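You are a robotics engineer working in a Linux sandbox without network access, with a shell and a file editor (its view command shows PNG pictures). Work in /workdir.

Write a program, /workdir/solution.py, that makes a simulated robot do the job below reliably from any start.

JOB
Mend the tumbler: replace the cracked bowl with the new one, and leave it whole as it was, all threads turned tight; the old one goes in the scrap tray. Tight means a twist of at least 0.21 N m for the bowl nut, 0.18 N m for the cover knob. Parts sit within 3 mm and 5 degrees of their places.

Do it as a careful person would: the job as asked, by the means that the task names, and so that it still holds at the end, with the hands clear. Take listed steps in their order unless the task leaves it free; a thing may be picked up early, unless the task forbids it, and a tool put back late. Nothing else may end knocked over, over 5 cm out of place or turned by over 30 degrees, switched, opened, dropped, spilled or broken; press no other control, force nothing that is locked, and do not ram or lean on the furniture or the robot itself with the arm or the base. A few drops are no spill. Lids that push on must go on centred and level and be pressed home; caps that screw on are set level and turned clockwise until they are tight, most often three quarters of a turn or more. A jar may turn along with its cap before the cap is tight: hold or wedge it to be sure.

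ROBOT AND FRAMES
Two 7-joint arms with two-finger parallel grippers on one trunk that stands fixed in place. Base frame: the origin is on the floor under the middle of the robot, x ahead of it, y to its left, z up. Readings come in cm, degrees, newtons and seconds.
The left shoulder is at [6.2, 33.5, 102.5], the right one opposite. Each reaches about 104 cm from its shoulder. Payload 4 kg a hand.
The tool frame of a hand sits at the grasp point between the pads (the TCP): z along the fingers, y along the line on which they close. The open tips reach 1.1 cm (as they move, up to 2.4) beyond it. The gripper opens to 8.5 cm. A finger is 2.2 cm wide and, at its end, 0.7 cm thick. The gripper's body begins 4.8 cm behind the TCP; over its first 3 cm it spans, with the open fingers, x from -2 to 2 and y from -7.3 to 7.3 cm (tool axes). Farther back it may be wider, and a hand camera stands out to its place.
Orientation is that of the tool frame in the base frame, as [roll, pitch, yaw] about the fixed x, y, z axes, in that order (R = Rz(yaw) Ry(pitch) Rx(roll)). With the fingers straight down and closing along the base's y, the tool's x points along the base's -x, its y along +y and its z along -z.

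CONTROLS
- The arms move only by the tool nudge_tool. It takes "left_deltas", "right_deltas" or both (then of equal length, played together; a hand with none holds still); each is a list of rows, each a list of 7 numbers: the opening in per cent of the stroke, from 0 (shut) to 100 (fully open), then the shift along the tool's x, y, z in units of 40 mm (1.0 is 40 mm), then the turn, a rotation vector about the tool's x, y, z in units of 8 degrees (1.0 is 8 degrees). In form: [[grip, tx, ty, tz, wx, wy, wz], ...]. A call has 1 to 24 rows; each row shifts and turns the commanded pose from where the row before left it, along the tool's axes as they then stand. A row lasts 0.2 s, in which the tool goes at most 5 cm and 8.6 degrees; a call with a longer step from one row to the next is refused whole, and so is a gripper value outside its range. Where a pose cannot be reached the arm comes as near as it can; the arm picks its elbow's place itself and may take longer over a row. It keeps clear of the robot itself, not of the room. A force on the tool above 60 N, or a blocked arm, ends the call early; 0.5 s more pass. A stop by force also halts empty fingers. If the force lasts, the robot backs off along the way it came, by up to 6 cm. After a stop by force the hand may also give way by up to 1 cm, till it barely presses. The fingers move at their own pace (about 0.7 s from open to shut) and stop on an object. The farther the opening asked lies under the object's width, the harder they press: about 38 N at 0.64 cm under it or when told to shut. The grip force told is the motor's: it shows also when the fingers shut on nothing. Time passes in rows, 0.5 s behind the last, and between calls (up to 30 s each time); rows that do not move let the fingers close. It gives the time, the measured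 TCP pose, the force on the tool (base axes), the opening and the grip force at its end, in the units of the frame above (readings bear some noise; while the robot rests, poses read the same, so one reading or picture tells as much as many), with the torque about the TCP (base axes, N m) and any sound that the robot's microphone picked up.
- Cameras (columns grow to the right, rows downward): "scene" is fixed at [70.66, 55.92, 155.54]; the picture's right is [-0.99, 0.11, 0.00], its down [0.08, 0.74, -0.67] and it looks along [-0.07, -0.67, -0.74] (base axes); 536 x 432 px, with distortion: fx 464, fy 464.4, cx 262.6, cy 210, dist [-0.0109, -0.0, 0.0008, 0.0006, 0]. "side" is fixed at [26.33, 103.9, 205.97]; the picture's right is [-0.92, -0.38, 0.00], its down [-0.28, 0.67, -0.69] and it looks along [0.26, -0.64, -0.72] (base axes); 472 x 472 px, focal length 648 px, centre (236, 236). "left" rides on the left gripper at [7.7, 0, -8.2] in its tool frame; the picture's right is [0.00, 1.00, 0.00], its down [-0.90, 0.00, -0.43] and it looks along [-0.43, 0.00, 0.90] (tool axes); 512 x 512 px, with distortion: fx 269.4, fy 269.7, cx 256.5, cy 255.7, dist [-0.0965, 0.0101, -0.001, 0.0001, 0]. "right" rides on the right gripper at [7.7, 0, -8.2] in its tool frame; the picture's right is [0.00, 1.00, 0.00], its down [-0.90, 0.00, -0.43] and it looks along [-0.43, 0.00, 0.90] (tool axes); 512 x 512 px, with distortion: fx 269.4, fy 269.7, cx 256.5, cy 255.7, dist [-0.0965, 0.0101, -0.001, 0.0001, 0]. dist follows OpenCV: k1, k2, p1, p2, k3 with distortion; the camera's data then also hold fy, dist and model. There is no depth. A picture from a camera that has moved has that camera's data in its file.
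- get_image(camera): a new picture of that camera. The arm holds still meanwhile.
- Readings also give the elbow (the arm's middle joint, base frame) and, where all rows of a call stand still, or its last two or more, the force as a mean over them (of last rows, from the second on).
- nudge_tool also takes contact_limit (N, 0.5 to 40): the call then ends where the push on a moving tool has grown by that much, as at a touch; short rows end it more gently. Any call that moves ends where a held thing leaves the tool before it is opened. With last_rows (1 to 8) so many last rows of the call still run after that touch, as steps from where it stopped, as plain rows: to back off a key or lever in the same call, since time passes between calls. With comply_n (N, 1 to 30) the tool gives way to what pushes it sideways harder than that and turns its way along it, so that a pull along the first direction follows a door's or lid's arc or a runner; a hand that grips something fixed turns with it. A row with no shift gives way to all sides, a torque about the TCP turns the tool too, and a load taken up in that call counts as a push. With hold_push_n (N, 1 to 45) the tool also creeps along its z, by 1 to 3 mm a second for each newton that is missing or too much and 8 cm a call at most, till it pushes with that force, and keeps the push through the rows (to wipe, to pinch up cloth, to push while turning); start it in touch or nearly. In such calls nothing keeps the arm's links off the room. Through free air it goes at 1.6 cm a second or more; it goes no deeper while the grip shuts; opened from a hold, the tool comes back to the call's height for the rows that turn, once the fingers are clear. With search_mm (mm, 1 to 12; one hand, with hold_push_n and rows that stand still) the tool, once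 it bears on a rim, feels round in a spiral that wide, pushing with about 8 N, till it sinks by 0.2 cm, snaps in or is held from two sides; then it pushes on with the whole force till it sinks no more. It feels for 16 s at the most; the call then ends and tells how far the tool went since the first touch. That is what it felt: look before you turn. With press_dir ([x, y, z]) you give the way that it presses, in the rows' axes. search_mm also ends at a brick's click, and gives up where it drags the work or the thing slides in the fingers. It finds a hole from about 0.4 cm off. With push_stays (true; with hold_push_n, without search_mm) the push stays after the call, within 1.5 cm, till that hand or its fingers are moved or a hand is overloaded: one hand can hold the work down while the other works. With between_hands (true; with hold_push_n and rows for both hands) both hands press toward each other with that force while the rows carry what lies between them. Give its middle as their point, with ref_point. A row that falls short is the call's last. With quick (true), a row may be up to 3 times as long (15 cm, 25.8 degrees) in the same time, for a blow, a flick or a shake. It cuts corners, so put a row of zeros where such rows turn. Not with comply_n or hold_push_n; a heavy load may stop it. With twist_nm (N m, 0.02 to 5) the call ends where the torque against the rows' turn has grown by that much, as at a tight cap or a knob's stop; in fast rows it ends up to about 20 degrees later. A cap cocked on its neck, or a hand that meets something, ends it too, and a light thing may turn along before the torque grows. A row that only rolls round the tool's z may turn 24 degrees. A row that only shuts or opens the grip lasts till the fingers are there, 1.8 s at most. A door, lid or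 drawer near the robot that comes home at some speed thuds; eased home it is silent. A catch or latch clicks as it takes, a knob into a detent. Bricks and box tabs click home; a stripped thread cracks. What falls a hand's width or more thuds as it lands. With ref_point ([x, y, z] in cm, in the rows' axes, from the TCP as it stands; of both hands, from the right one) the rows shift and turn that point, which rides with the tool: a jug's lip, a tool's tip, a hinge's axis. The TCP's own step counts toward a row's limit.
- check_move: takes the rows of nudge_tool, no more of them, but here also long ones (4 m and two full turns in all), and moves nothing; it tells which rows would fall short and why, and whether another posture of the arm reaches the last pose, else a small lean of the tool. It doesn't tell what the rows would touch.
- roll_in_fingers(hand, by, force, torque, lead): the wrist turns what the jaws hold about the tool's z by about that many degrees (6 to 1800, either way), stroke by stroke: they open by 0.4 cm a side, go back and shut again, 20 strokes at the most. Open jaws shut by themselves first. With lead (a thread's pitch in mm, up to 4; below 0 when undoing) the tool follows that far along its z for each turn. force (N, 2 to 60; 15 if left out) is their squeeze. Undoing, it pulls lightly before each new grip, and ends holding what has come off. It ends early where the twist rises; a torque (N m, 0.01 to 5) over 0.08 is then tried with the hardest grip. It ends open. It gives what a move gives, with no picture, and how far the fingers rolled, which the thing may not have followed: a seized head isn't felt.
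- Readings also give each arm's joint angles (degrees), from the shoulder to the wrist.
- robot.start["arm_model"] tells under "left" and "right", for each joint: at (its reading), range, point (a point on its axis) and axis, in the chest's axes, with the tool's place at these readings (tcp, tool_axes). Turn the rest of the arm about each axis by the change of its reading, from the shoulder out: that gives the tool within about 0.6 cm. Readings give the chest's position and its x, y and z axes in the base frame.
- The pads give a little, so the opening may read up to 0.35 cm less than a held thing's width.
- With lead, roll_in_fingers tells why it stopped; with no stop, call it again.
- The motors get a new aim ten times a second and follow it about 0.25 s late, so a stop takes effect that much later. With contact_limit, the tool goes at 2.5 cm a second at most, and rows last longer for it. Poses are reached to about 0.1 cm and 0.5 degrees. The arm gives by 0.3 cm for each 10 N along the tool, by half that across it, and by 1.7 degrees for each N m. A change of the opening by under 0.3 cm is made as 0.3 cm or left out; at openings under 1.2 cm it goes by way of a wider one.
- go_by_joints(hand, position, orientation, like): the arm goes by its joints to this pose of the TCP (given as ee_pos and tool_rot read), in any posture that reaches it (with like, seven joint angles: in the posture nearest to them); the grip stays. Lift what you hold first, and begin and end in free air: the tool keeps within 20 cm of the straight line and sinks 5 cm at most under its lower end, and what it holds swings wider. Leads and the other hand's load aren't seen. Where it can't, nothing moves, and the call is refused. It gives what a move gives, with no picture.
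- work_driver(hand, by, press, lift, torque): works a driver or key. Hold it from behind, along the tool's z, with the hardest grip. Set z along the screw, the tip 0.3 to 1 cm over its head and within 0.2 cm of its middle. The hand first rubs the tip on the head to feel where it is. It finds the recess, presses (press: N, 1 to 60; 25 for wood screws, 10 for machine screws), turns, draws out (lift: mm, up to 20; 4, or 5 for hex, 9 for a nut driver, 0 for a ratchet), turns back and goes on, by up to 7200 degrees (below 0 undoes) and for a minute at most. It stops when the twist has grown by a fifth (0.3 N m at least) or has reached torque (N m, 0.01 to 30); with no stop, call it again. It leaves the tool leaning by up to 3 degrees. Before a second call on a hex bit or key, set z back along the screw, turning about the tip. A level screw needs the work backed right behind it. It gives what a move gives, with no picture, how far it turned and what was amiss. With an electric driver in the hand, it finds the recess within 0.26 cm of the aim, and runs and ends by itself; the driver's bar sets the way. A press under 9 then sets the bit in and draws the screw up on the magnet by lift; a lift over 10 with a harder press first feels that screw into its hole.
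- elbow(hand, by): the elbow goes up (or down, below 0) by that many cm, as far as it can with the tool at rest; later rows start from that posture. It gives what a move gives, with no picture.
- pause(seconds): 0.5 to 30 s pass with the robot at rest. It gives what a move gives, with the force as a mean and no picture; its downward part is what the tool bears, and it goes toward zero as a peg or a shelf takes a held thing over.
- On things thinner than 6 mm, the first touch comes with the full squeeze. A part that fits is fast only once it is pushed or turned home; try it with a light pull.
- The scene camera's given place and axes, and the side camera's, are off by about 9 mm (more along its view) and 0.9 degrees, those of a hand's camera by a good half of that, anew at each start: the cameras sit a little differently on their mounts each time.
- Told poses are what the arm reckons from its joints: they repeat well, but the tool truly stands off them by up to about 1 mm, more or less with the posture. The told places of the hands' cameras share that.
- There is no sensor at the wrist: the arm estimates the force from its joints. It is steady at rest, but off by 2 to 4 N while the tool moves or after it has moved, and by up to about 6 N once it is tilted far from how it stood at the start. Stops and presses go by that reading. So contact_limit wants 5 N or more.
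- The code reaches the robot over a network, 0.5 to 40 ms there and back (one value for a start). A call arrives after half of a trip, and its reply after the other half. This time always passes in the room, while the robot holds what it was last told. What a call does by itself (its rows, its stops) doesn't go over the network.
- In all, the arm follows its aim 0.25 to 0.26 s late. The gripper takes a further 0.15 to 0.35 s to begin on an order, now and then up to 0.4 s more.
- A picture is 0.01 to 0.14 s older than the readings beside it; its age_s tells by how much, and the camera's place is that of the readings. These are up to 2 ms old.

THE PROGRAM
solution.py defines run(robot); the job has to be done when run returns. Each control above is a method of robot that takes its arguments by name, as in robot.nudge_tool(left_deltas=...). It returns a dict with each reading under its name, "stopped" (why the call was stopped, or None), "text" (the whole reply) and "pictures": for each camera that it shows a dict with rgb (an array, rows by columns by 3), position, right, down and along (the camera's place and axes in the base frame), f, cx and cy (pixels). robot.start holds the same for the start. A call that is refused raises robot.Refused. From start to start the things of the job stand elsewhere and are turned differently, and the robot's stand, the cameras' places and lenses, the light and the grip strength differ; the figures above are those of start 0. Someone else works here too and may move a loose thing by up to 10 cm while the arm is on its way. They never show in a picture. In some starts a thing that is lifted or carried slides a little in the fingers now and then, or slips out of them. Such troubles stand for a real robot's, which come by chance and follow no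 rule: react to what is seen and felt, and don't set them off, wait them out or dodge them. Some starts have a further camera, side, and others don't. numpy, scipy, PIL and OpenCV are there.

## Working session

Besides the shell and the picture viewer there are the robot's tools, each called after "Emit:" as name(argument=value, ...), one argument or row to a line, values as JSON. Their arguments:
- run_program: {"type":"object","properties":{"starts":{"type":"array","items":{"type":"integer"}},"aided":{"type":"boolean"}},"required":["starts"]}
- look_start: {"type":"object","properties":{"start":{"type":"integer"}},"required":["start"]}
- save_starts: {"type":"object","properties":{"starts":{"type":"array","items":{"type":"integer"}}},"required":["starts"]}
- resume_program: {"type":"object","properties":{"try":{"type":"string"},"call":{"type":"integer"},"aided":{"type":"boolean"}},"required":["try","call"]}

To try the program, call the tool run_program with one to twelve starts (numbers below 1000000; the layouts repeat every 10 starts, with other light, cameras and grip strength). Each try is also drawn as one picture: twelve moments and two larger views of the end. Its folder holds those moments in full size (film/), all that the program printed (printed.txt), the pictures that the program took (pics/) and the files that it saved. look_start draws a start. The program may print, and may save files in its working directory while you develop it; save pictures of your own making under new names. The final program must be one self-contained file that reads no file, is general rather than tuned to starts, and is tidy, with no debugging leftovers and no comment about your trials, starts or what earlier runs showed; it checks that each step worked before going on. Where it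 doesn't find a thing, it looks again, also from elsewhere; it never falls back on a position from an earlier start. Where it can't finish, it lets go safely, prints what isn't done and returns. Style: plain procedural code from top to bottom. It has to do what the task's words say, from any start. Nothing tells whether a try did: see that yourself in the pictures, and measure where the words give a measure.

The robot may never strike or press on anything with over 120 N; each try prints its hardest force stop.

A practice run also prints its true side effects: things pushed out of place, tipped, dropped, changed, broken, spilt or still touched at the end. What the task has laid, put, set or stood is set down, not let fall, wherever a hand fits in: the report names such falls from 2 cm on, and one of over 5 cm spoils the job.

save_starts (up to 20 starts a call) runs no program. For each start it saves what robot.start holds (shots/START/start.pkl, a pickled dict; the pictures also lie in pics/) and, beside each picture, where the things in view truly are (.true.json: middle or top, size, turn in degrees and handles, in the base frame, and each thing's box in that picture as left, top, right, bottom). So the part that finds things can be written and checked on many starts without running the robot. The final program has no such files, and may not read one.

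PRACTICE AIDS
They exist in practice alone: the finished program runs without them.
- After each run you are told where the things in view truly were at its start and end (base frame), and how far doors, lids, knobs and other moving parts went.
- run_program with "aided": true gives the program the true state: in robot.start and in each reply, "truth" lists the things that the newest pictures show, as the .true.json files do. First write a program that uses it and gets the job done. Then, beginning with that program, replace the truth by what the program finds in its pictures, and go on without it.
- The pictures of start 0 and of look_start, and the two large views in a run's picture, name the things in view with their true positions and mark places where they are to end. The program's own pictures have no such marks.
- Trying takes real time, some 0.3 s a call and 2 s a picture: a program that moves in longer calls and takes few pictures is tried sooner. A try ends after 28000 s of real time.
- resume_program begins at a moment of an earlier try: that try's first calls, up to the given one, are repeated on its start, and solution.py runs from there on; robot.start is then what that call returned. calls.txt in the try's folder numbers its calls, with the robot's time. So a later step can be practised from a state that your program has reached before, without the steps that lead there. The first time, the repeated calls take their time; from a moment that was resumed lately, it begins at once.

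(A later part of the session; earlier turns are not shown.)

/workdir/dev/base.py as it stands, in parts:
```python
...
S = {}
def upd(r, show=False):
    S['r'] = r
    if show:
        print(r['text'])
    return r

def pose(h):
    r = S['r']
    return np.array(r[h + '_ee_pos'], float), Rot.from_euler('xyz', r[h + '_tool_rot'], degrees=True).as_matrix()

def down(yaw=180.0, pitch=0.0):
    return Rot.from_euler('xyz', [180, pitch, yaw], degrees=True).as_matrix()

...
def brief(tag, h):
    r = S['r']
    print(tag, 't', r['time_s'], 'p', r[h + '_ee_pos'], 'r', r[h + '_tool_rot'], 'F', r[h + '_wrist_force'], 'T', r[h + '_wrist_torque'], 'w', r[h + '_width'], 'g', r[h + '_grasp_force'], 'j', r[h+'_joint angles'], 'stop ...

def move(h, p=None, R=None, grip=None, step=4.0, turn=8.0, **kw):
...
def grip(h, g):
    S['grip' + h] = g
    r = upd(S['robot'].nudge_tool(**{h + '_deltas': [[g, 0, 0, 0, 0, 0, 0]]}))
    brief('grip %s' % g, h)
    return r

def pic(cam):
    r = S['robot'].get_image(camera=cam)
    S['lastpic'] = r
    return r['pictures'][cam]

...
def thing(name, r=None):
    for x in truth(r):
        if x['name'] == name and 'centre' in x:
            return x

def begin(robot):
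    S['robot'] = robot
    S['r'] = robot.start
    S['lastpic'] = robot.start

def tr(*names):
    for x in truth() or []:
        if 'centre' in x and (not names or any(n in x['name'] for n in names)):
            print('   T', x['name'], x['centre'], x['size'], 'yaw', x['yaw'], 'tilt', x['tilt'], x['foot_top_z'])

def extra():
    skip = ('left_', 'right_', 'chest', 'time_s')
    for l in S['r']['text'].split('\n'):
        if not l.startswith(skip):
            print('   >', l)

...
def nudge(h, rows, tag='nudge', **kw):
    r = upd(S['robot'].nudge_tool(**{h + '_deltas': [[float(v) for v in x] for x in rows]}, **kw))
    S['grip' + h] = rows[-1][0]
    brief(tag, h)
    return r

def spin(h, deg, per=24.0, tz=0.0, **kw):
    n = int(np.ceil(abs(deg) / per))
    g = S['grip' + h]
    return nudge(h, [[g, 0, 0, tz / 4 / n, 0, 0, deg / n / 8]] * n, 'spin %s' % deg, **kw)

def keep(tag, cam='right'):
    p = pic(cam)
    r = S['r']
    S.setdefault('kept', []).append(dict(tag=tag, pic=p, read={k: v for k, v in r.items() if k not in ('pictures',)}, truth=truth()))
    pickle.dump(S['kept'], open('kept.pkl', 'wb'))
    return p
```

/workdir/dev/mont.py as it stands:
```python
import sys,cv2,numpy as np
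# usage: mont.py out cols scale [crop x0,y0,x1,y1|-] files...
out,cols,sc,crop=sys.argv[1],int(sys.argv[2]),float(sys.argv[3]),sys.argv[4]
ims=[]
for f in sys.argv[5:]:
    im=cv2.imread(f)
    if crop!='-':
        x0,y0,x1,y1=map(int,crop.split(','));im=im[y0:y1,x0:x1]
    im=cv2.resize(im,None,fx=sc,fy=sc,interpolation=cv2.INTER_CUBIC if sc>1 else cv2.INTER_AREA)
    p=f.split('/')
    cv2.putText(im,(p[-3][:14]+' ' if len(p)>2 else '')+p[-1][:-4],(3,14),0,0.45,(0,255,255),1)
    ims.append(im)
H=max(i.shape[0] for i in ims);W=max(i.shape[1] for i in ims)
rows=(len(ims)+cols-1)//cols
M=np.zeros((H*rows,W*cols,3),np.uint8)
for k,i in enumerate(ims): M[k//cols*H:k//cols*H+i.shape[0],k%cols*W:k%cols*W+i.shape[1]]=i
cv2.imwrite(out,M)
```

```bash
cd /workdir; ls -l --time-style=full-iso runs/*/printed.txt runs/*/solution.py; d=$(ls -d runs/* | tail -1); ls $d; cat $d/printed.txt | head -c 6000; ls $d/pics | grep png
```

```text
-rw-r--r-- 1 agent agent 10513 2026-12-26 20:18:34.519723528 +0000 runs/002_start0/printed.txt
-rw-r--r-- 1 agent agent  3011 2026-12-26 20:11:06.463849548 +0000 runs/002_start0/solution.py
-rw-r--r-- 1 agent agent   631 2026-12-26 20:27:49.647723528 +0000 runs/003_start0/printed.txt
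-rw-r--r-- 1 agent agent  3214 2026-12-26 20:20:18.466215089 +0000 runs/003_start0/solution.py
-rw-r--r-- 1 agent agent  7398 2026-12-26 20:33:23.475723528 +0000 runs/004_start0/printed.txt
-rw-r--r-- 1 agent agent  3926 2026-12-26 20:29:31.243811334 +0000 runs/004_start0/solution.py
-rw-r--r-- 1 agent agent  8058 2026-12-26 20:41:29.303723528 +0000 runs/005_start0/printed.txt
-rw-r--r-- 1 agent agent  4139 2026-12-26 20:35:30.767359501 +0000 runs/005_start0/solution.py
-rw-r--r-- 1 agent agent  1381 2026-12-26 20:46:54.119723528 +0000 runs/006_start0/printed.txt
-rw-r--r-- 1 agent agent  4048 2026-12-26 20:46:27.969349418 +0000 runs/006_start0/solution.py
-rw-r--r-- 1 agent agent  1387 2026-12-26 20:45:11.103723528 +0000 runs/006_start1/printed.txt
-rw-r--r-- 1 agent agent  4048 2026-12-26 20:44:45.601056868 +0000 runs/006_start1/solution.py
-rw-r--r-- 1 agent agent  1394 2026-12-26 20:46:07.323723528 +0000 runs/006_start2/printed.txt
-rw-r--r-- 1 agent agent  4048 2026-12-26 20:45:41.539926349 +0000 runs/006_start2/solution.py
-rw-r--r-- 1 agent agent  1393 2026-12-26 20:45:15.859723528 +0000 runs/006_start3/printed.txt
-rw-r--r-- 1 agent agent  4048 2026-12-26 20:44:47.767144650 +0000 runs/006_start3/solution.py
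-rw-r--r-- 1 agent agent  1374 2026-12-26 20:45:13.851723528 +0000 runs/006_start4/printed.txt
-rw-r--r-- 1 agent agent  4048 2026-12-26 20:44:49.685343818 +0000 runs/006_start4/solution.py
-rw-r--r-- 1 agent agent  1393 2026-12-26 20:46:07.391723528 +0000 runs/006_start5/printed.txt
-rw-r--r-- 1 agent agent  4048 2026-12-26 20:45:42.308812963 +0000 runs/006_start5/solution.py
-rw-r--r-- 1 agent agent  1383 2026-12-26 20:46:48.107723528 +0000 runs/006_start6/printed.txt
-rw-r--r-- 1 agent agent  4048 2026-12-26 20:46:26.154981798 +0000 runs/006_start6/solution.py
-rw-r--r-- 1 agent agent  1387 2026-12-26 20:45:17.951723528 +0000 runs/006_start7/printed.txt
-rw-r--r-- 1 agent agent  4048 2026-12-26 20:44:48.796376752 +0000 runs/006_start7/solution.py
-rw-r--r-- 1 agent agent  1390 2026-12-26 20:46:04.203723528 +0000 runs/006_start8/printed.txt
-rw-r--r-- 1 agent agent  4048 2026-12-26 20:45:39.454195034 +0000 runs/006_start8/solution.py
-rw-r--r-- 1 agent agent  1394 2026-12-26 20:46:05.631723528 +0000 runs/006_start9/printed.txt
-rw-r--r-- 1 agent agent  4048 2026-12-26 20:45:37.537466449 +0000 runs/006_start9/solution.py
calls.txt
film
film.png
kept.pkl
pics
printed.txt
solution.py
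move->[ 30.  42. 112.] t 4.3 p [30.02, 41.97, 111.96] r [-180.0, 0.1, -179.9] F [-0.8, -2.8, 0.1] T [0.46, -0.04, 0.14] w 8.51 g 0.0 j [-91.4, 37.5, -122.9, 98.9, 31.5, 101.6, 149.3] stop None
move->[ 55. -15. 112.] t 5.9 p [55.02, -15.05, 111.99] r [-179.8, 20.1, 180.0] F [1.7, -0.6, 0.5] T [0.09, 0.16, 0.2] w 8.51 g 0.1 j [156.1, -33.0, 96.6, 80.0, 49.5, 83.5, 124.5] stop None
move->[ 55. -48. 112.] t 9.1 p [55.06, -47.89, 111.89] r [179.9, 19.9, 159.9] F [-0.7, 1.0, -1.4] T [-0.21, -0.22, 0.01] w 8.51 g 0.1 j [111.5, -36.7, 86.8, 83.2, 49.6, 82.0, 139.9] stop None
move->[ 64.9 -15.7 103. ] t 12.2 p [64.82, -15.77, 103.0] r [-180.0, 25.2, 174.9] F [2.1, 0.3, 0.4] T [-0.02, 0.08, 0.03] w 8.51 g 0.1 j [162.4, -43.8, 106.6, 81.1, 64.3, 73.0, 116.3] stop None
move->[ 67.9 -15.7  99. ] t 14.5 p [67.64, -15.75, 99.33] r [179.9, 1.7, 170.5] F [-1.1, 2.2, -0.8] T [-0.57, -0.18, 0.12] w 8.51 g 0.1 j [175.4, -61.8, 102.9, 42.4, 62.7, 101.2, 133.0] stop None
Traceback (most recent call last):
  File "solution.py", line 121, in run
    spin(h, 100)
    ~~~~^^^^^^^^
  File "solution.py", line 98, in spin
    g = S['grip' + h]
        ~^^^^^^^^^^^^
KeyError: 'gripright'
000_left.png
000_right.png
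000_scene.png
000_side.png
004_right.png
006_right.png
009_right.png
011_right.png
```

```bash
cd /workdir; python3 - <<'EOF'
s=open('dev/base.py').read()
s=s.replace("S = {}\n","""S = {'gripright': 100, 'gripleft': 100}
_log = open('log.txt', 'w')
def print(*a):
    _log.write(' '.join(str(x) for x in a) + '\\n'); _log.flush()
""")
s=s.replace("""'j', r[h+'_joint angles'], 'stop', r['stopped'])""","""'j', [int(v) for v in r[h+'_joint angles']], str(r['stopped'])[:60] if r['stopped'] else '')""")
s+='''

def yawed(yaw, tilt=0.0):
    return down(yaw, -tilt)

def settle(h, p, R, n=2):
    for i in range(n):
        move(h, p, R)
'''
open('dev/base.py','w').write(s)
EOF
cat > dev/e6.py <<'EOF'
def run(robot):
    begin(robot)
    h = 'right'
    c = np.array([68.4, -13.6])
    S['gripright'] = 20
    for i in range(8):
        z0 = pose(h)[0][2]
        r = nudge(h, [[20, 0, 0, -0.025, 0, 0, 0]] * 6, 'pull', contact_limit=7)
        pic(h); tr('nut', 'base')
        if not r['stopped']:
            break
        nudge(h, [[44, 0, 0, 0, 0, 0, 0]] + [[44, 0, 0, 0, 0, 0, 2.9]] * 13)
        move(h, [c[0], c[1], thing('bowl nut')['centre'][2] + 1.8], grip=44)
        nudge(h, [[20, 0, 0, 0, 0, 0, 0]] + [[20, 0, 0, -0.002, 0, 0, -2.9]] * 13, quick=True)
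    spin(h, 120)
    move(h, [c[0], c[1], 98.5], yawed(20), step=1)
    keep('nut_held'); tr('nut', 'washer')
    move(h, [57, -58, 98.5], yawed(-25))
    move(h, [57, -58, 79], yawed(-25))
    keep('nut_low')
    move(h, [57, -58, 76], yawed(-25), step=0.3, contact_limit=6)
    grip(h, 55)
    keep('nut_down'); tr('nut')
    move(h, [57, -58, 82], yawed(-25))
    keep('nut_above')
    move(h, [57, -58, 98.5], yawed(-25))
    move(h, [c[0], c[1], 98.5], yawed(20))
    keep('washer_on')
    move(h, [c[0], c[1], 91.55], yawed(20), step=2)
    settle(h, [c[0], c[1], 91.55], yawed(20), 3)
    keep('washer_on2')
    grip(h, 20)
    move(h, [c[0], c[1], 98.5], yawed(20), step=1)
    keep('washer_held'); tr('washer', 'cracked')
    move(h, [63, -60, 98.5], yawed(-25))
    move(h, [63, -60, 79], yawed(-25))
    move(h, [63, -60, 76], yawed(-25), step=0.3, contact_limit=6)
    grip(h, 55)
    keep('washer_down'); tr('washer')
    move(h, [63, -60, 82], yawed(-25))
    keep('washer_above')
    move(h, [63, -60, 98.5], yawed(-25))
    move(h, [c[0], c[1], 98.5], yawed(20))
    keep('bare')
    move(h, [c[0] + 3.7, c[1] + 1.3, 99.5], yawed(20, 5))
    keep('bare1')
    R = yawed(20, 25)
    g = np.array([c[0], c[1], 88.0]) - 1.4 * R[:, 2]
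    move(h, g + [0, 0, 9], R)
    keep('bare2')
    move(h, g, R, step=1.5, contact_limit=8)
    keep('bare3')
    grip(h, 20)
    move(h, g + [0, 0, 13], R, step=1.0)
    keep('old_held'); tr('cracked', 'base')
    move(h, [63.1 - 0.4, 14.2 - 0.4, g[2] + 13], yawed(40, 25))
    move(h, [63.1 - 0.4, 14.2 - 0.4, 82.5], yawed(40, 25))
    move(h, [63.1 - 0.4, 14.2 - 0.4, 79], yawed(40, 25), step=0.3, contact_limit=6)
    grip(h, 55)
    keep('old_down'); tr('cracked', 'tray')
    move(h, [63.1 - 0.4, 14.2 - 0.4, 100], yawed(40, 25))
    move(h, [c[0], c[1], 99], yawed(20))
    keep('rod')
    move(h, [c[0] - 2, c[1], 97], yawed(20, 25))
    keep('rod2')
    move(h, [c[0] - 3, c[1] - 1, 94], yawed(110, 0))
    keep('rod3')
EOF
python3 - <<'EOF'
s=open('/workdir/dev/base.py').read()
s=s.replace("    S['r'] = robot.start\n","    S['r'] = robot.start\n")
open('/workdir/dev/base.py','w').write(s)
EOF
cat dev/base.py dev/e6.py > solution.py; python3 -m pyflakes solution.py 2>/dev/null; tail -3 runs/005_start0/calls.txt; python3 - <<'EOF'
s=open('/workdir/dev/e6.py').read()
s=s.replace("    move(h, [63.1 - 0.4, 14.2 - 0.4, g[2] + 13]","    move('left', [38, 36, 113])\n    move(h, [63.1 - 0.4, 14.2 - 0.4, g[2] + 13]")
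open('/workdir/dev/e6.py','w').write(s)
EOF
cat dev/base.py dev/e6.py > solution.py
```

```text
86 326.1 s nudge_tool
87 331.5 s nudge_tool
88 331.6 s get_image
```

Emit:
resume_program(
  try="005_start0",
  call=87,
  aided=true,
)

```text
start 0: the program ran to its end; ended at 480 s after 81 calls; force stops 0; side effects: vibe base is still touched; picture: runs/007_start0/film.png
truly, at the start (base frame, cm): vibratory tumbler base middle [68.4, -13.6, 84.3], turned -85.0 degrees; new bowl middle [63.5, -35.1, 78.4], turned -175.0 degrees; tumbler cover middle [68.4, -13.6, 91.7], turned -85.0 degrees; cover knob middle [68.4, -13.6, 94.4], turned -85.0 degrees; cracked bowl middle [68.4, -13.6, 87.0], turned -85.0 degrees; scrap tray top [63.1, 14.2, 74.4], turned -96.0 degrees; scrap tray middle [63.1, 14.2, 75.3], turned -96.0 degrees; tumbler parts board middle [66.6, -44.8, 74.4], turned -87.0 degrees
truly, at the end (base frame, cm): vibratory tumbler base middle [68.0, -13.7, 84.5], turned -85.0 degrees; new bowl middle [63.5, -35.1, 78.4], turned -175.0 degrees; spacer washer middle [63.1, -60.2, 74.9], turned -128.0 degrees; tumbler cover middle [70.1, -52.8, 76.7], turned -85.0 degrees; bowl nut middle [56.9, -58.0, 75.6], turned -45.0 degrees; cracked bowl middle [63.2, 14.3, 77.9], turned -65.0 degrees; scrap tray top [63.1, 14.2, 74.4], turned -96.0 degrees; scrap tray middle [63.1, 14.2, 75.3], turned -96.0 degrees; tumbler parts board middle [66.6, -44.8, 74.4], turned -87.0 degrees; tumbler leaflet middle [101.8, -15.1, 87.3], turned -109.0 degrees
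```

```bash
cd /workdir; d=$(ls -d runs/* | tail -1); cat $d/log.txt | cut -c1-190 | grep -v "T vibr" | sed 's/ T \[[^]]*\]//' | head -c 12000; ls $d/pics | grep png | tr '\n' ' '
```

```text
pull t 333.2 p [68.4, -13.63, 92.71] r [-180.0, -0.1, 140.0] F [-1.2, -1.3, -0.4] w 2.99 g 38.3 j [3, 61, -53, 40, 44, 90, 105] stopped in row 6 (right hand): the force o
   T bowl nut [68.4, -13.6, 90.9] [3.0, 3.0, 1.4] yaw 53.0 tilt 0 [90.2, 91.6]
nudge t 339.3 p [68.39, -13.64, 92.72] r [-179.7, -0.1, -161.8] F [0.3, 0.5, 0.2] w 3.81 g 0.1 j [36, 63, 70, 43, -57, 96, -157] 
move->[ 68.4 -13.6  92.7] t 340.0 p [68.39, -13.68, 92.69] r [-179.8, -0.1, -161.5] F [0.0, 0.6, -0.1] w 3.81 g 0.1 j [36, 63, 70, 43, -57, 96, -156] 
nudge t 346.1 p [68.39, -13.62, 92.77] r [180.0, 0.1, 140.1] F [0.5, 1.6, -3.4] w 2.92 g 37.7 j [4, 59, -45, 41, 38, 88, 107] 
pull t 347.9 p [68.39, -13.62, 92.77] r [180.0, 0.1, 140.1] F [-0.4, 0.8, 0.2] w 2.92 g 38.0 j [4, 59, -45, 41, 38, 88, 107] stopped in row 6 (right hand): the force on 
   T bowl nut [68.4, -13.6, 90.9] [3.0, 3.0, 1.4] yaw -6.0 tilt 0 [90.2, 91.6]
nudge t 354.0 p [68.42, -13.59, 92.81] r [-179.8, 0.0, -161.5] F [1.4, 0.3, -0.1] w 3.77 g 0.0 j [36, 63, 70, 43, -57, 96, -157] 
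move->[ 68.4 -13.6  92.7] t 354.7 p [68.44, -13.59, 92.69] r [-179.8, 0.0, -161.4] F [1.4, 0.9, 0.2] w 3.77 g 0.0 j [36, 63, 69, 43, -57, 96, -156] 
nudge t 360.6 p [68.41, -13.63, 92.73] r [-179.9, 0.1, 140.4] F [-1.0, 1.1, -1.5] w 2.99 g 37.6 j [4, 60, -45, 41, 38, 89, 107] 
pull t 362.3 p [68.41, -13.63, 92.73] r [180.0, 0.1, 140.2] F [-1.1, 0.7, 0.6] w 2.99 g 37.8 j [4, 60, -45, 41, 38, 88, 107] stopped in row 6 (right hand): the force on 
   T bowl nut [68.4, -13.6, 91.0] [3.0, 3.0, 1.4] yaw -65.0 tilt 0 [90.3, 91.7]
nudge t 368.4 p [68.43, -13.61, 92.8] r [-179.7, -0.1, -161.5] F [-0.1, 0.1, 0.3] w 3.77 g 0.1 j [36, 63, 69, 43, -57, 96, -157] 
move->[ 68.4 -13.6  92.8] t 369.1 p [68.44, -13.65, 92.81] r [-179.8, -0.1, -161.2] F [0.0, 0.0, 0.2] w 3.77 g 0.1 j [36, 63, 69, 43, -57, 96, -156] 
nudge t 375.9 p [68.43, -13.61, 92.81] r [179.9, 0.0, 140.2] F [2.6, 0.9, -2.4] w 2.96 g 37.6 j [4, 59, -45, 41, 38, 88, 107] 
pull t 377.8 p [68.43, -13.61, 92.81] r [180.0, 0.0, 140.1] F [0.3, 0.5, -0.5] w 2.96 g 37.9 j [4, 59, -45, 41, 38, 88, 107] stopped in row 6 (right hand): the force on
   T bowl nut [68.4, -13.6, 91.1] [3.0, 3.0, 1.4] yaw -122.0 tilt 0 [90.4, 91.8]
nudge t 384.7 p [68.31, -13.71, 92.73] r [-179.8, -0.2, -161.5] F [-0.3, 0.2, 0.1] w 3.77 g 0.0 j [36, 63, 70, 43, -57, 96, -156] 
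move->[ 68.4 -13.6  92.9] t 385.4 p [68.46, -13.57, 92.9] r [-179.8, -0.2, -161.6] F [0.4, 0.1, -0.2] w 3.77 g 0.0 j [36, 63, 70, 43, -57, 96, -157] 
nudge t 391.5 p [68.47, -13.64, 92.98] r [-179.8, 0.2, 140.4] F [-1.9, -2.0, -0.8] w 2.96 g 38.3 j [4, 60, -45, 40, 38, 89, 108] 
pull t 393.4 p [68.48, -13.64, 92.99] r [-179.6, 0.1, 140.6] F [-1.9, -2.1, -0.6] w 2.96 g 38.3 j [5, 60, -45, 39, 38, 90, 108] stopped in row 6 (right hand): the forc
   T bowl nut [68.4, -13.6, 91.1] [3.0, 3.0, 1.4] yaw 178.0 tilt 0 [90.4, 91.8]
nudge t 399.5 p [68.48, -13.56, 92.95] r [-179.8, 0.0, -161.6] F [0.4, -0.5, -0.5] w 3.77 g 0.0 j [36, 63, 69, 43, -57, 96, -157] 
move->[ 68.4 -13.6  92.9] t 400.2 p [68.39, -13.56, 92.98] r [-179.8, 0.0, -161.4] F [-0.1, 0.7, 0.1] w 3.77 g 0.0 j [36, 63, 69, 43, -57, 96, -157] 
nudge t 406.3 p [68.4, -13.58, 93.08] r [-179.9, 0.2, 140.5] F [-0.1, -0.6, -0.4] w 2.99 g 37.8 j [4, 60, -48, 40, 40, 89, 107] 
pull t 408.0 p [68.38, -13.59, 93.67] r [-179.9, 0.2, 140.4] F [1.5, 0.3, -1.3] w 2.99 g 37.8 j [4, 60, -47, 39, 40, 90, 107] 
   T bowl nut [68.4, -13.6, 91.8] [3.0, 3.0, 1.4] yaw 120.0 tilt 1 [91.1, 92.5]
spin 120 t 410.3 p [68.4, -13.62, 93.74] r [179.9, 0.1, 20.3] F [0.8, 0.5, -0.8] w 2.99 g 38.2 j [28, 55, 35, 41, -28, 88, 14] 
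move->[ 68.4 -13.6  98.5] t 411.8 p [68.32, -13.62, 98.47] r [179.9, 0.1, 19.8] F [0.1, 1.4, -1.8] w 2.99 g 37.5 j [26, 54, 34, 33, -27, 96, 12] 
   T spacer washer [68.4, -13.6, 89.5] [3.0, 3.0, 0.9] yaw -85.0 tilt 0 [89.1, 90.0]
   T bowl nut [68.3, -13.6, 96.6] [3.0, 3.0, 1.4] yaw -1.0 tilt 1 [95.9, 97.3]
move->[ 57.  -58.   98.5] t 414.8 p [57.15, -57.97, 98.39] r [-179.8, 0.0, -24.9] F [-0.1, 1.6, 0.1] w 2.99 g 38.3 j [-4, 43, 46, 64, -30, 84, 20] 
move->[ 57. -58.  79.] t 416.3 p [57.0, -58.12, 79.05] r [-179.9, -0.1, -24.9] F [1.5, 1.2, 0.7] w 2.99 g 37.8 j [-5, 54, 40, 79, -37, 59, 28] 
move->[ 57. -58.  76.] t 418.6 p [56.88, -58.0, 77.49] r [-180.0, 0.0, -24.9] F [-0.5, 0.6, 0.5] w 2.99 g 38.1 j [-5, 55, 39, 80, -38, 57, 28] stopped in row 8 (right h
grip 55 t 419.9 p [56.88, -58.0, 77.49] r [-180.0, 0.0, -24.9] F [0.0, 0.2, 0.1] w 4.69 g 0.0 j [-5, 55, 39, 80, -38, 57, 28] 
   T bowl nut [56.9, -58.0, 75.6] [3.0, 3.0, 1.4] yaw -45.0 tilt 0 [74.9, 76.3]
move->[ 57. -58.  82.] t 421.1 p [57.07, -57.97, 82.02] r [179.9, 0.2, -25.3] F [0.3, 0.9, -0.9] w 4.69 g 0.0 j [-5, 52, 40, 78, -35, 62, 25] 
move->[ 57.  -58.   98.5] t 423.4 p [57.04, -57.91, 98.34] r [-180.0, 0.0, -24.9] F [0.0, 0.1, -1.0] w 4.62 g 0.1 j [-5, 42, 44, 64, -28, 83, 20] 
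move->[ 68.4 -13.6  98.5] t 427.1 p [68.33, -13.7, 98.5] r [179.9, -0.1, 20.0] F [0.1, 0.3, -0.2] w 4.69 g 0.1 j [25, 54, 33, 33, -27, 95, 12] 
move->[ 68.4  -13.6   91.55] t 428.5 p [68.41, -13.58, 91.6] r [180.0, 0.2, 20.0] F [0.5, 0.3, 0.1] w 4.62 g 0.1 j [27, 56, 32, 44, -26, 85, 14] 
move->[ 68.4  -13.6   91.55] t 430.0 p [68.41, -13.59, 91.47] r [180.0, 0.1, 20.0] F [0.6, 0.5, 0.0] w 4.62 g 0.0 j [27, 56, 32, 44, -26, 84, 14] 
move->[ 68.4  -13.6   91.55] t 430.7 p [68.4, -13.59, 91.56] r [179.9, 0.1, 20.0] F [0.9, 0.5, -0.2] w 4.62 g 0.1 j [27, 56, 32, 44, -26, 84, 14] 
move->[ 68.4  -13.6   91.55] t 431.4 p [68.41, -13.58, 91.58] r [180.0, 0.1, 20.0] F [0.9, 0.4, -0.2] w 4.69 g 0.0 j [27, 56, 32, 44, -26, 84, 14] 
grip 20 t 432.8 p [68.37, -13.6, 91.57] r [-179.9, -0.4, 20.0] F [0.8, 0.1, -1.5] w 2.96 g 38.3 j [28, 55, 32, 45, -26, 83, 14] 
move->[ 68.4 -13.6  98.5] t 434.8 p [68.45, -13.53, 98.42] r [179.8, 0.3, 20.0] F [0.2, 0.2, -1.4] w 2.96 g 38.1 j [25, 55, 32, 32, -25, 96, 11] 
   T spacer washer [68.5, -13.5, 96.4] [3.0, 3.0, 0.9] yaw -85.0 tilt 1 [96.0, 96.9]
   T cracked bowl [68.4, -13.6, 87.0] [15.3, 15.3, 7.0] yaw -85.0 tilt 0 [83.5, 90.5]
move->[ 63.  -60.   98.5] t 437.8 p [63.06, -59.97, 98.26] r [-179.5, 0.0, -24.7] F [0.6, 1.0, -0.5] w 2.96 g 37.9 j [-11, 51, 42, 43, -32, 92, 15] 
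move->[ 63. -60.  79.] t 439.3 p [62.94, -60.17, 79.09] r [179.8, -0.2, -25.3] F [1.1, 0.8, -0.1] w 2.96 g 38.0 j [-9, 61, 39, 62, -36, 67, 20] 
move->[ 63. -60.  76.] t 441.3 p [63.06, -60.03, 77.99] r [179.9, -0.2, -25.2] F [0.3, -0.2, -1.1] w 2.96 g 37.8 j [-9, 62, 38, 62, -36, 66, 21] stopped in row 7 (right
grip 55 t 442.4 p [62.94, -60.01, 77.98] r [179.8, 0.2, -25.2] F [0.3, -0.3, -0.3] w 4.73 g 0.1 j [-9, 62, 38, 62, -36, 66, 20] 
   T spacer washer [63.1, -60.2, 74.9] [3.0, 3.0, 0.9] yaw -128.0 tilt 20 [73.8, 76.1]
move->[ 63. -60.  82.] t 443.4 p [62.99, -60.0, 81.95] r [-180.0, -0.1, -24.7] F [0.5, 0.7, -1.2] w 4.73 g 0.0 j [-9, 59, 38, 61, -34, 70, 20] 
move->[ 63.  -60.   98.5] t 445.0 p [62.93, -60.05, 98.46] r [-180.0, -0.2, -25.3] F [-0.9, 0.3, -1.5] w 4.73 g 0.1 j [-11, 51, 41, 44, -30, 92, 14] 
move->[ 68.4 -13.6  98.5] t 447.9 p [68.42, -13.66, 98.71] r [-179.9, 0.1, 20.1] F [0.2, 0.1, -1.1] w 4.73 g 0.0 j [25, 55, 32, 32, -26, 96, 11] 
move->[ 72.1 -12.3  99.5] t 448.9 p [72.07, -12.23, 99.43] r [-179.7, -4.8, 19.9] F [0.7, 0.0, 0.0] w 4.73 g 0.1 j [22, 58, 31, 22, -27, 96, 8] 
move->[ 67.844 -13.802  98.269] t 450.5 p [67.88, -13.84, 98.34] r [179.8, -25.2, 20.0] F [2.3, 0.2, 0.0] w 4.73 g 0.2 j [39, 35, 38, 80, -34, 48, 27] 
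move->[ 67.844 -13.802  89.269] t 454.7 p [67.82, -13.78, 89.19] r [-180.0, -24.7, 20.0] F [-0.4, 0.0, 1.0] w 4.73 g 0.1 j [35, 41, 32, 87, -40, 36, 34] 
grip 20 t 456.1 p [67.83, -13.78, 89.35] r [-180.0, -24.7, 20.0] F [0.3, 0.3, 1.5] w 3.16 g 37.7 j [35, 41, 32, 87, -40, 36, 34] 
move->[ 67.844 -13.802 102.269] t 459.3 p [67.86, -13.72, 102.19] r [179.8, -25.1, 20.0] F [0.4, 0.8, -1.8] w 3.16 g 37.3 j [39, 33, 40, 76, -32, 54, 25] 
   T cracked bowl [68.4, -13.5, 99.9] [15.3, 15.3, 7.0] yaw -85.0 tilt 0 [96.3, 103.4]
move->[ 38.  36. 113.] t 462.8 p [38.04, 36.03, 113.03] r [-179.9, 0.1, 180.0] F [-2.4, -1.7, 0.5] w 8.53 g 0.0 j [-74, 9, -79, 88, 9, 89, 175] 
move->[ 62.7    13.8   102.269] t 464.9 p [62.56, 13.77, 102.34] r [-179.9, -25.2, 40.2] F [1.3, 0.8, -1.9] w 3.16 g 38.2 j [52, 45, 34, 52, -30, 63, 15] 
move->[62.7 13.8 82.5] t 466.6 p [62.72, 13.79, 82.61] r [-179.9, -24.9, 39.8] F [2.3, 0.5, -2.1] w 3.16 g 38.1 j [52, 55, 28, 69, -38, 38, 25] 
move->[62.7 13.8 79. ] t 469.4 p [62.74, 13.87, 80.26] r [180.0, -24.9, 39.8] F [0.9, 1.1, 1.0] w 3.16 g 37.9 j [52, 57, 26, 69, -39, 35, 26] stopped in row 11 (right ha
grip 55 t 470.5 p [62.74, 13.86, 80.25] r [180.0, -24.9, 39.8] F [1.2, 0.8, 0.6] w 4.69 g 0.0 j [52, 57, 26, 69, -39, 35, 26] 
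   T cracked bowl [63.2, 14.3, 77.9] [15.3, 15.3, 7.0] yaw -65.0 tilt 0 [74.4, 81.4]
   T scrap tray [63.1, 14.2, 75.3] [21.0, 21.0, 2.6] yaw -96.0 tilt 0 [74.0, 76.6]
move->[ 62.7  13.8 100. ] t 472.3 p [62.6, 13.66, 100.05] r [-179.9, -25.1, 39.9] F [0.1, 0.6, -1.2] w 4.69 g 0.0 j [53, 46, 34, 55, -31, 60, 16] 
move->[ 68.4 -13.6  99. ] t 474.9 p [68.51, -13.42, 98.92] r [179.8, -0.1, 20.2] F [0.8, -0.2, -0.3] w 4.69 g 0.2 j [26, 55, 36, 31, -29, 97, 12] 
move->[ 66.4 -13.6  97. ] t 477.2 p [66.48, -13.69, 96.91] r [-179.6, -24.9, 20.1] F [0.8, 0.0, -0.1] w 4.69 g 0.0 j [44, 37, 47, 84, -43, 49, 34] 
move->[ 65.4 -14.6  94. ] t 480.3 p [65.66, -14.55, 94.35] r [179.5, 0.3, 110.1] F [5.8, 1.1, 1.9] w 4.76 g 3.4 j [28, 49, 28, 53, -21, 81, 104] 
104_right.png 110_right.png 116_right.png 121_right.png 127_right.png 133_right.png 136_right.png 139_right.png 142_right.png 144_right.png 147_right.png 153_right.png 156_right.png 161_right.png 163_right.png 166_right.png 168_right.png 170_right.png 173_right.png 176_right.png 182_right.png 185_right.png 187_right.png 190_right.png 
```

```bash
cd /workdir; python3 dev/mont.py v/a.png 4 1.6 110,110,400,400 runs/007_start0/pics/{133,142,144,153,161,166,170,173,176,182,185,187}_right.png
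```

```text
(no output)
```

View /workdir/v/a.png

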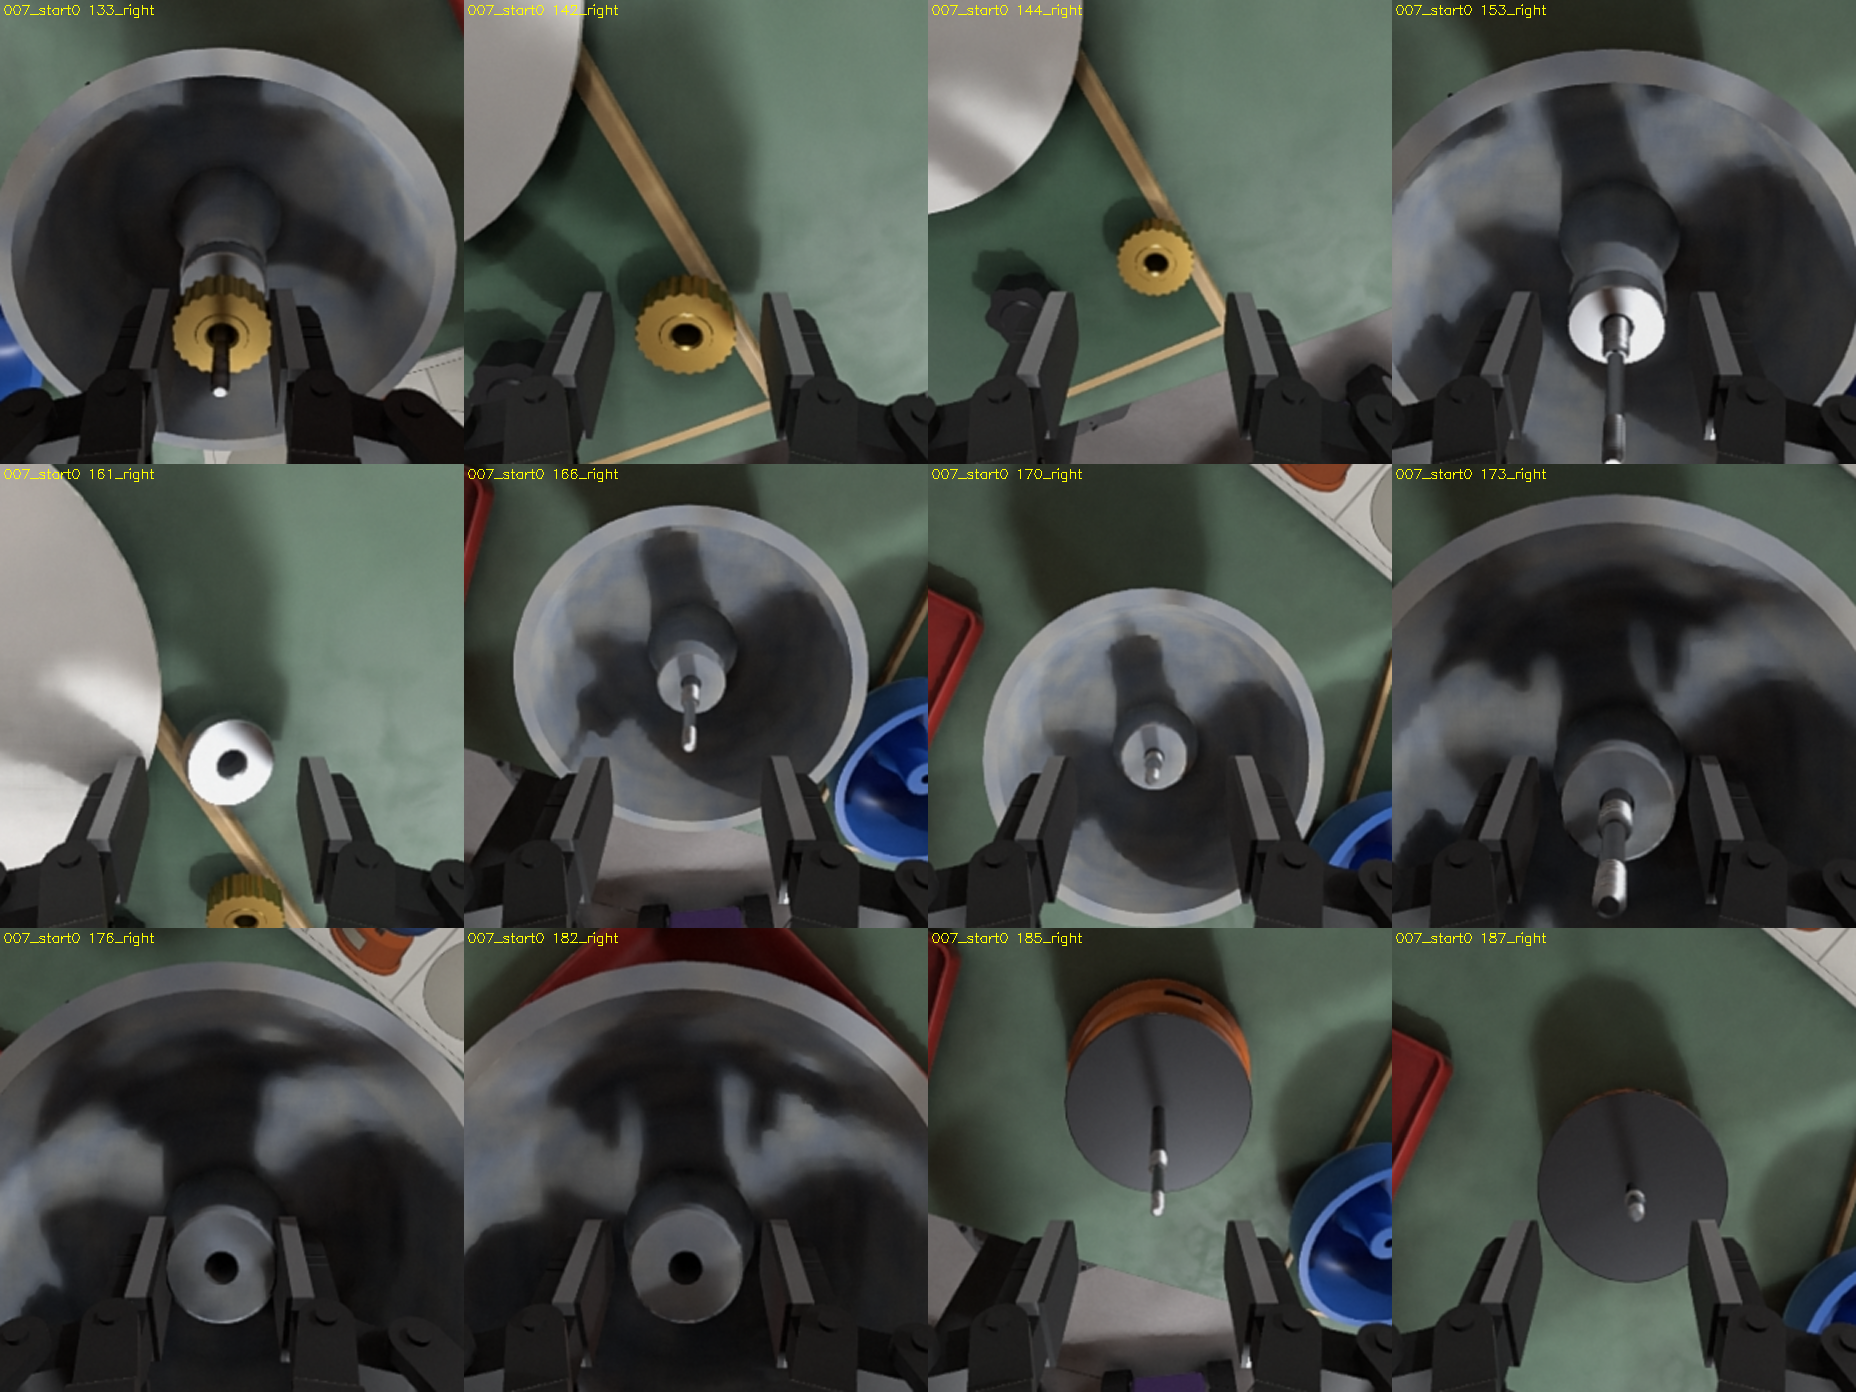

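```bash
cd /workdir; cat > dev/e7.py <<'EOF'
def run(robot):
    begin(robot)
    h = 'right'
    c = np.array(thing('cover knob')['centre'])
    move('left', [38, 36, 114], down(145, 32))
    keep('left', 'left')
    R = yawed(0, 40)
    r = upd(robot.go_by_joints(hand=h, position=[42, -27, 124], orientation=[180, -40, 0], like=[15, -10, 0, 90, 0, 60, 0]))
    brief('gbj', h); extra()
    keep('s1')
    phi = np.degrees(np.arctan2(c[1] + 33.5, c[0] - 6.2))
    u = np.array([np.cos(np.radians(phi)), np.sin(np.radians(phi)), 0]); v = np.array([-u[1], u[0], 0])
    c[2] = 0
    move(h, c - 5 * u + [0, 0, 101], yawed(phi, 30))
    keep('c0')
    move(h, c - 5 * u + 4 * v + [0, 0, 100], yawed(phi + 140))
    keep('c1')
    move(h, c - 5 * u - 4 * v + [0, 0, 100], yawed(phi + 45))
    keep('c2')
    move(h, c - 2 * u + 4 * v + [0, 0, 99], yawed(phi - 50))
    keep('c3')
    move(h, c + [0, 0, 98.5], yawed(phi - 145))
    keep('c4')
    move(h, c + [0, 0, 96], yawed(phi - 145), grip=52)
    keep('c5')
EOF
cat dev/base.py dev/e7.py > solution.py
```

```text
(no output)
```

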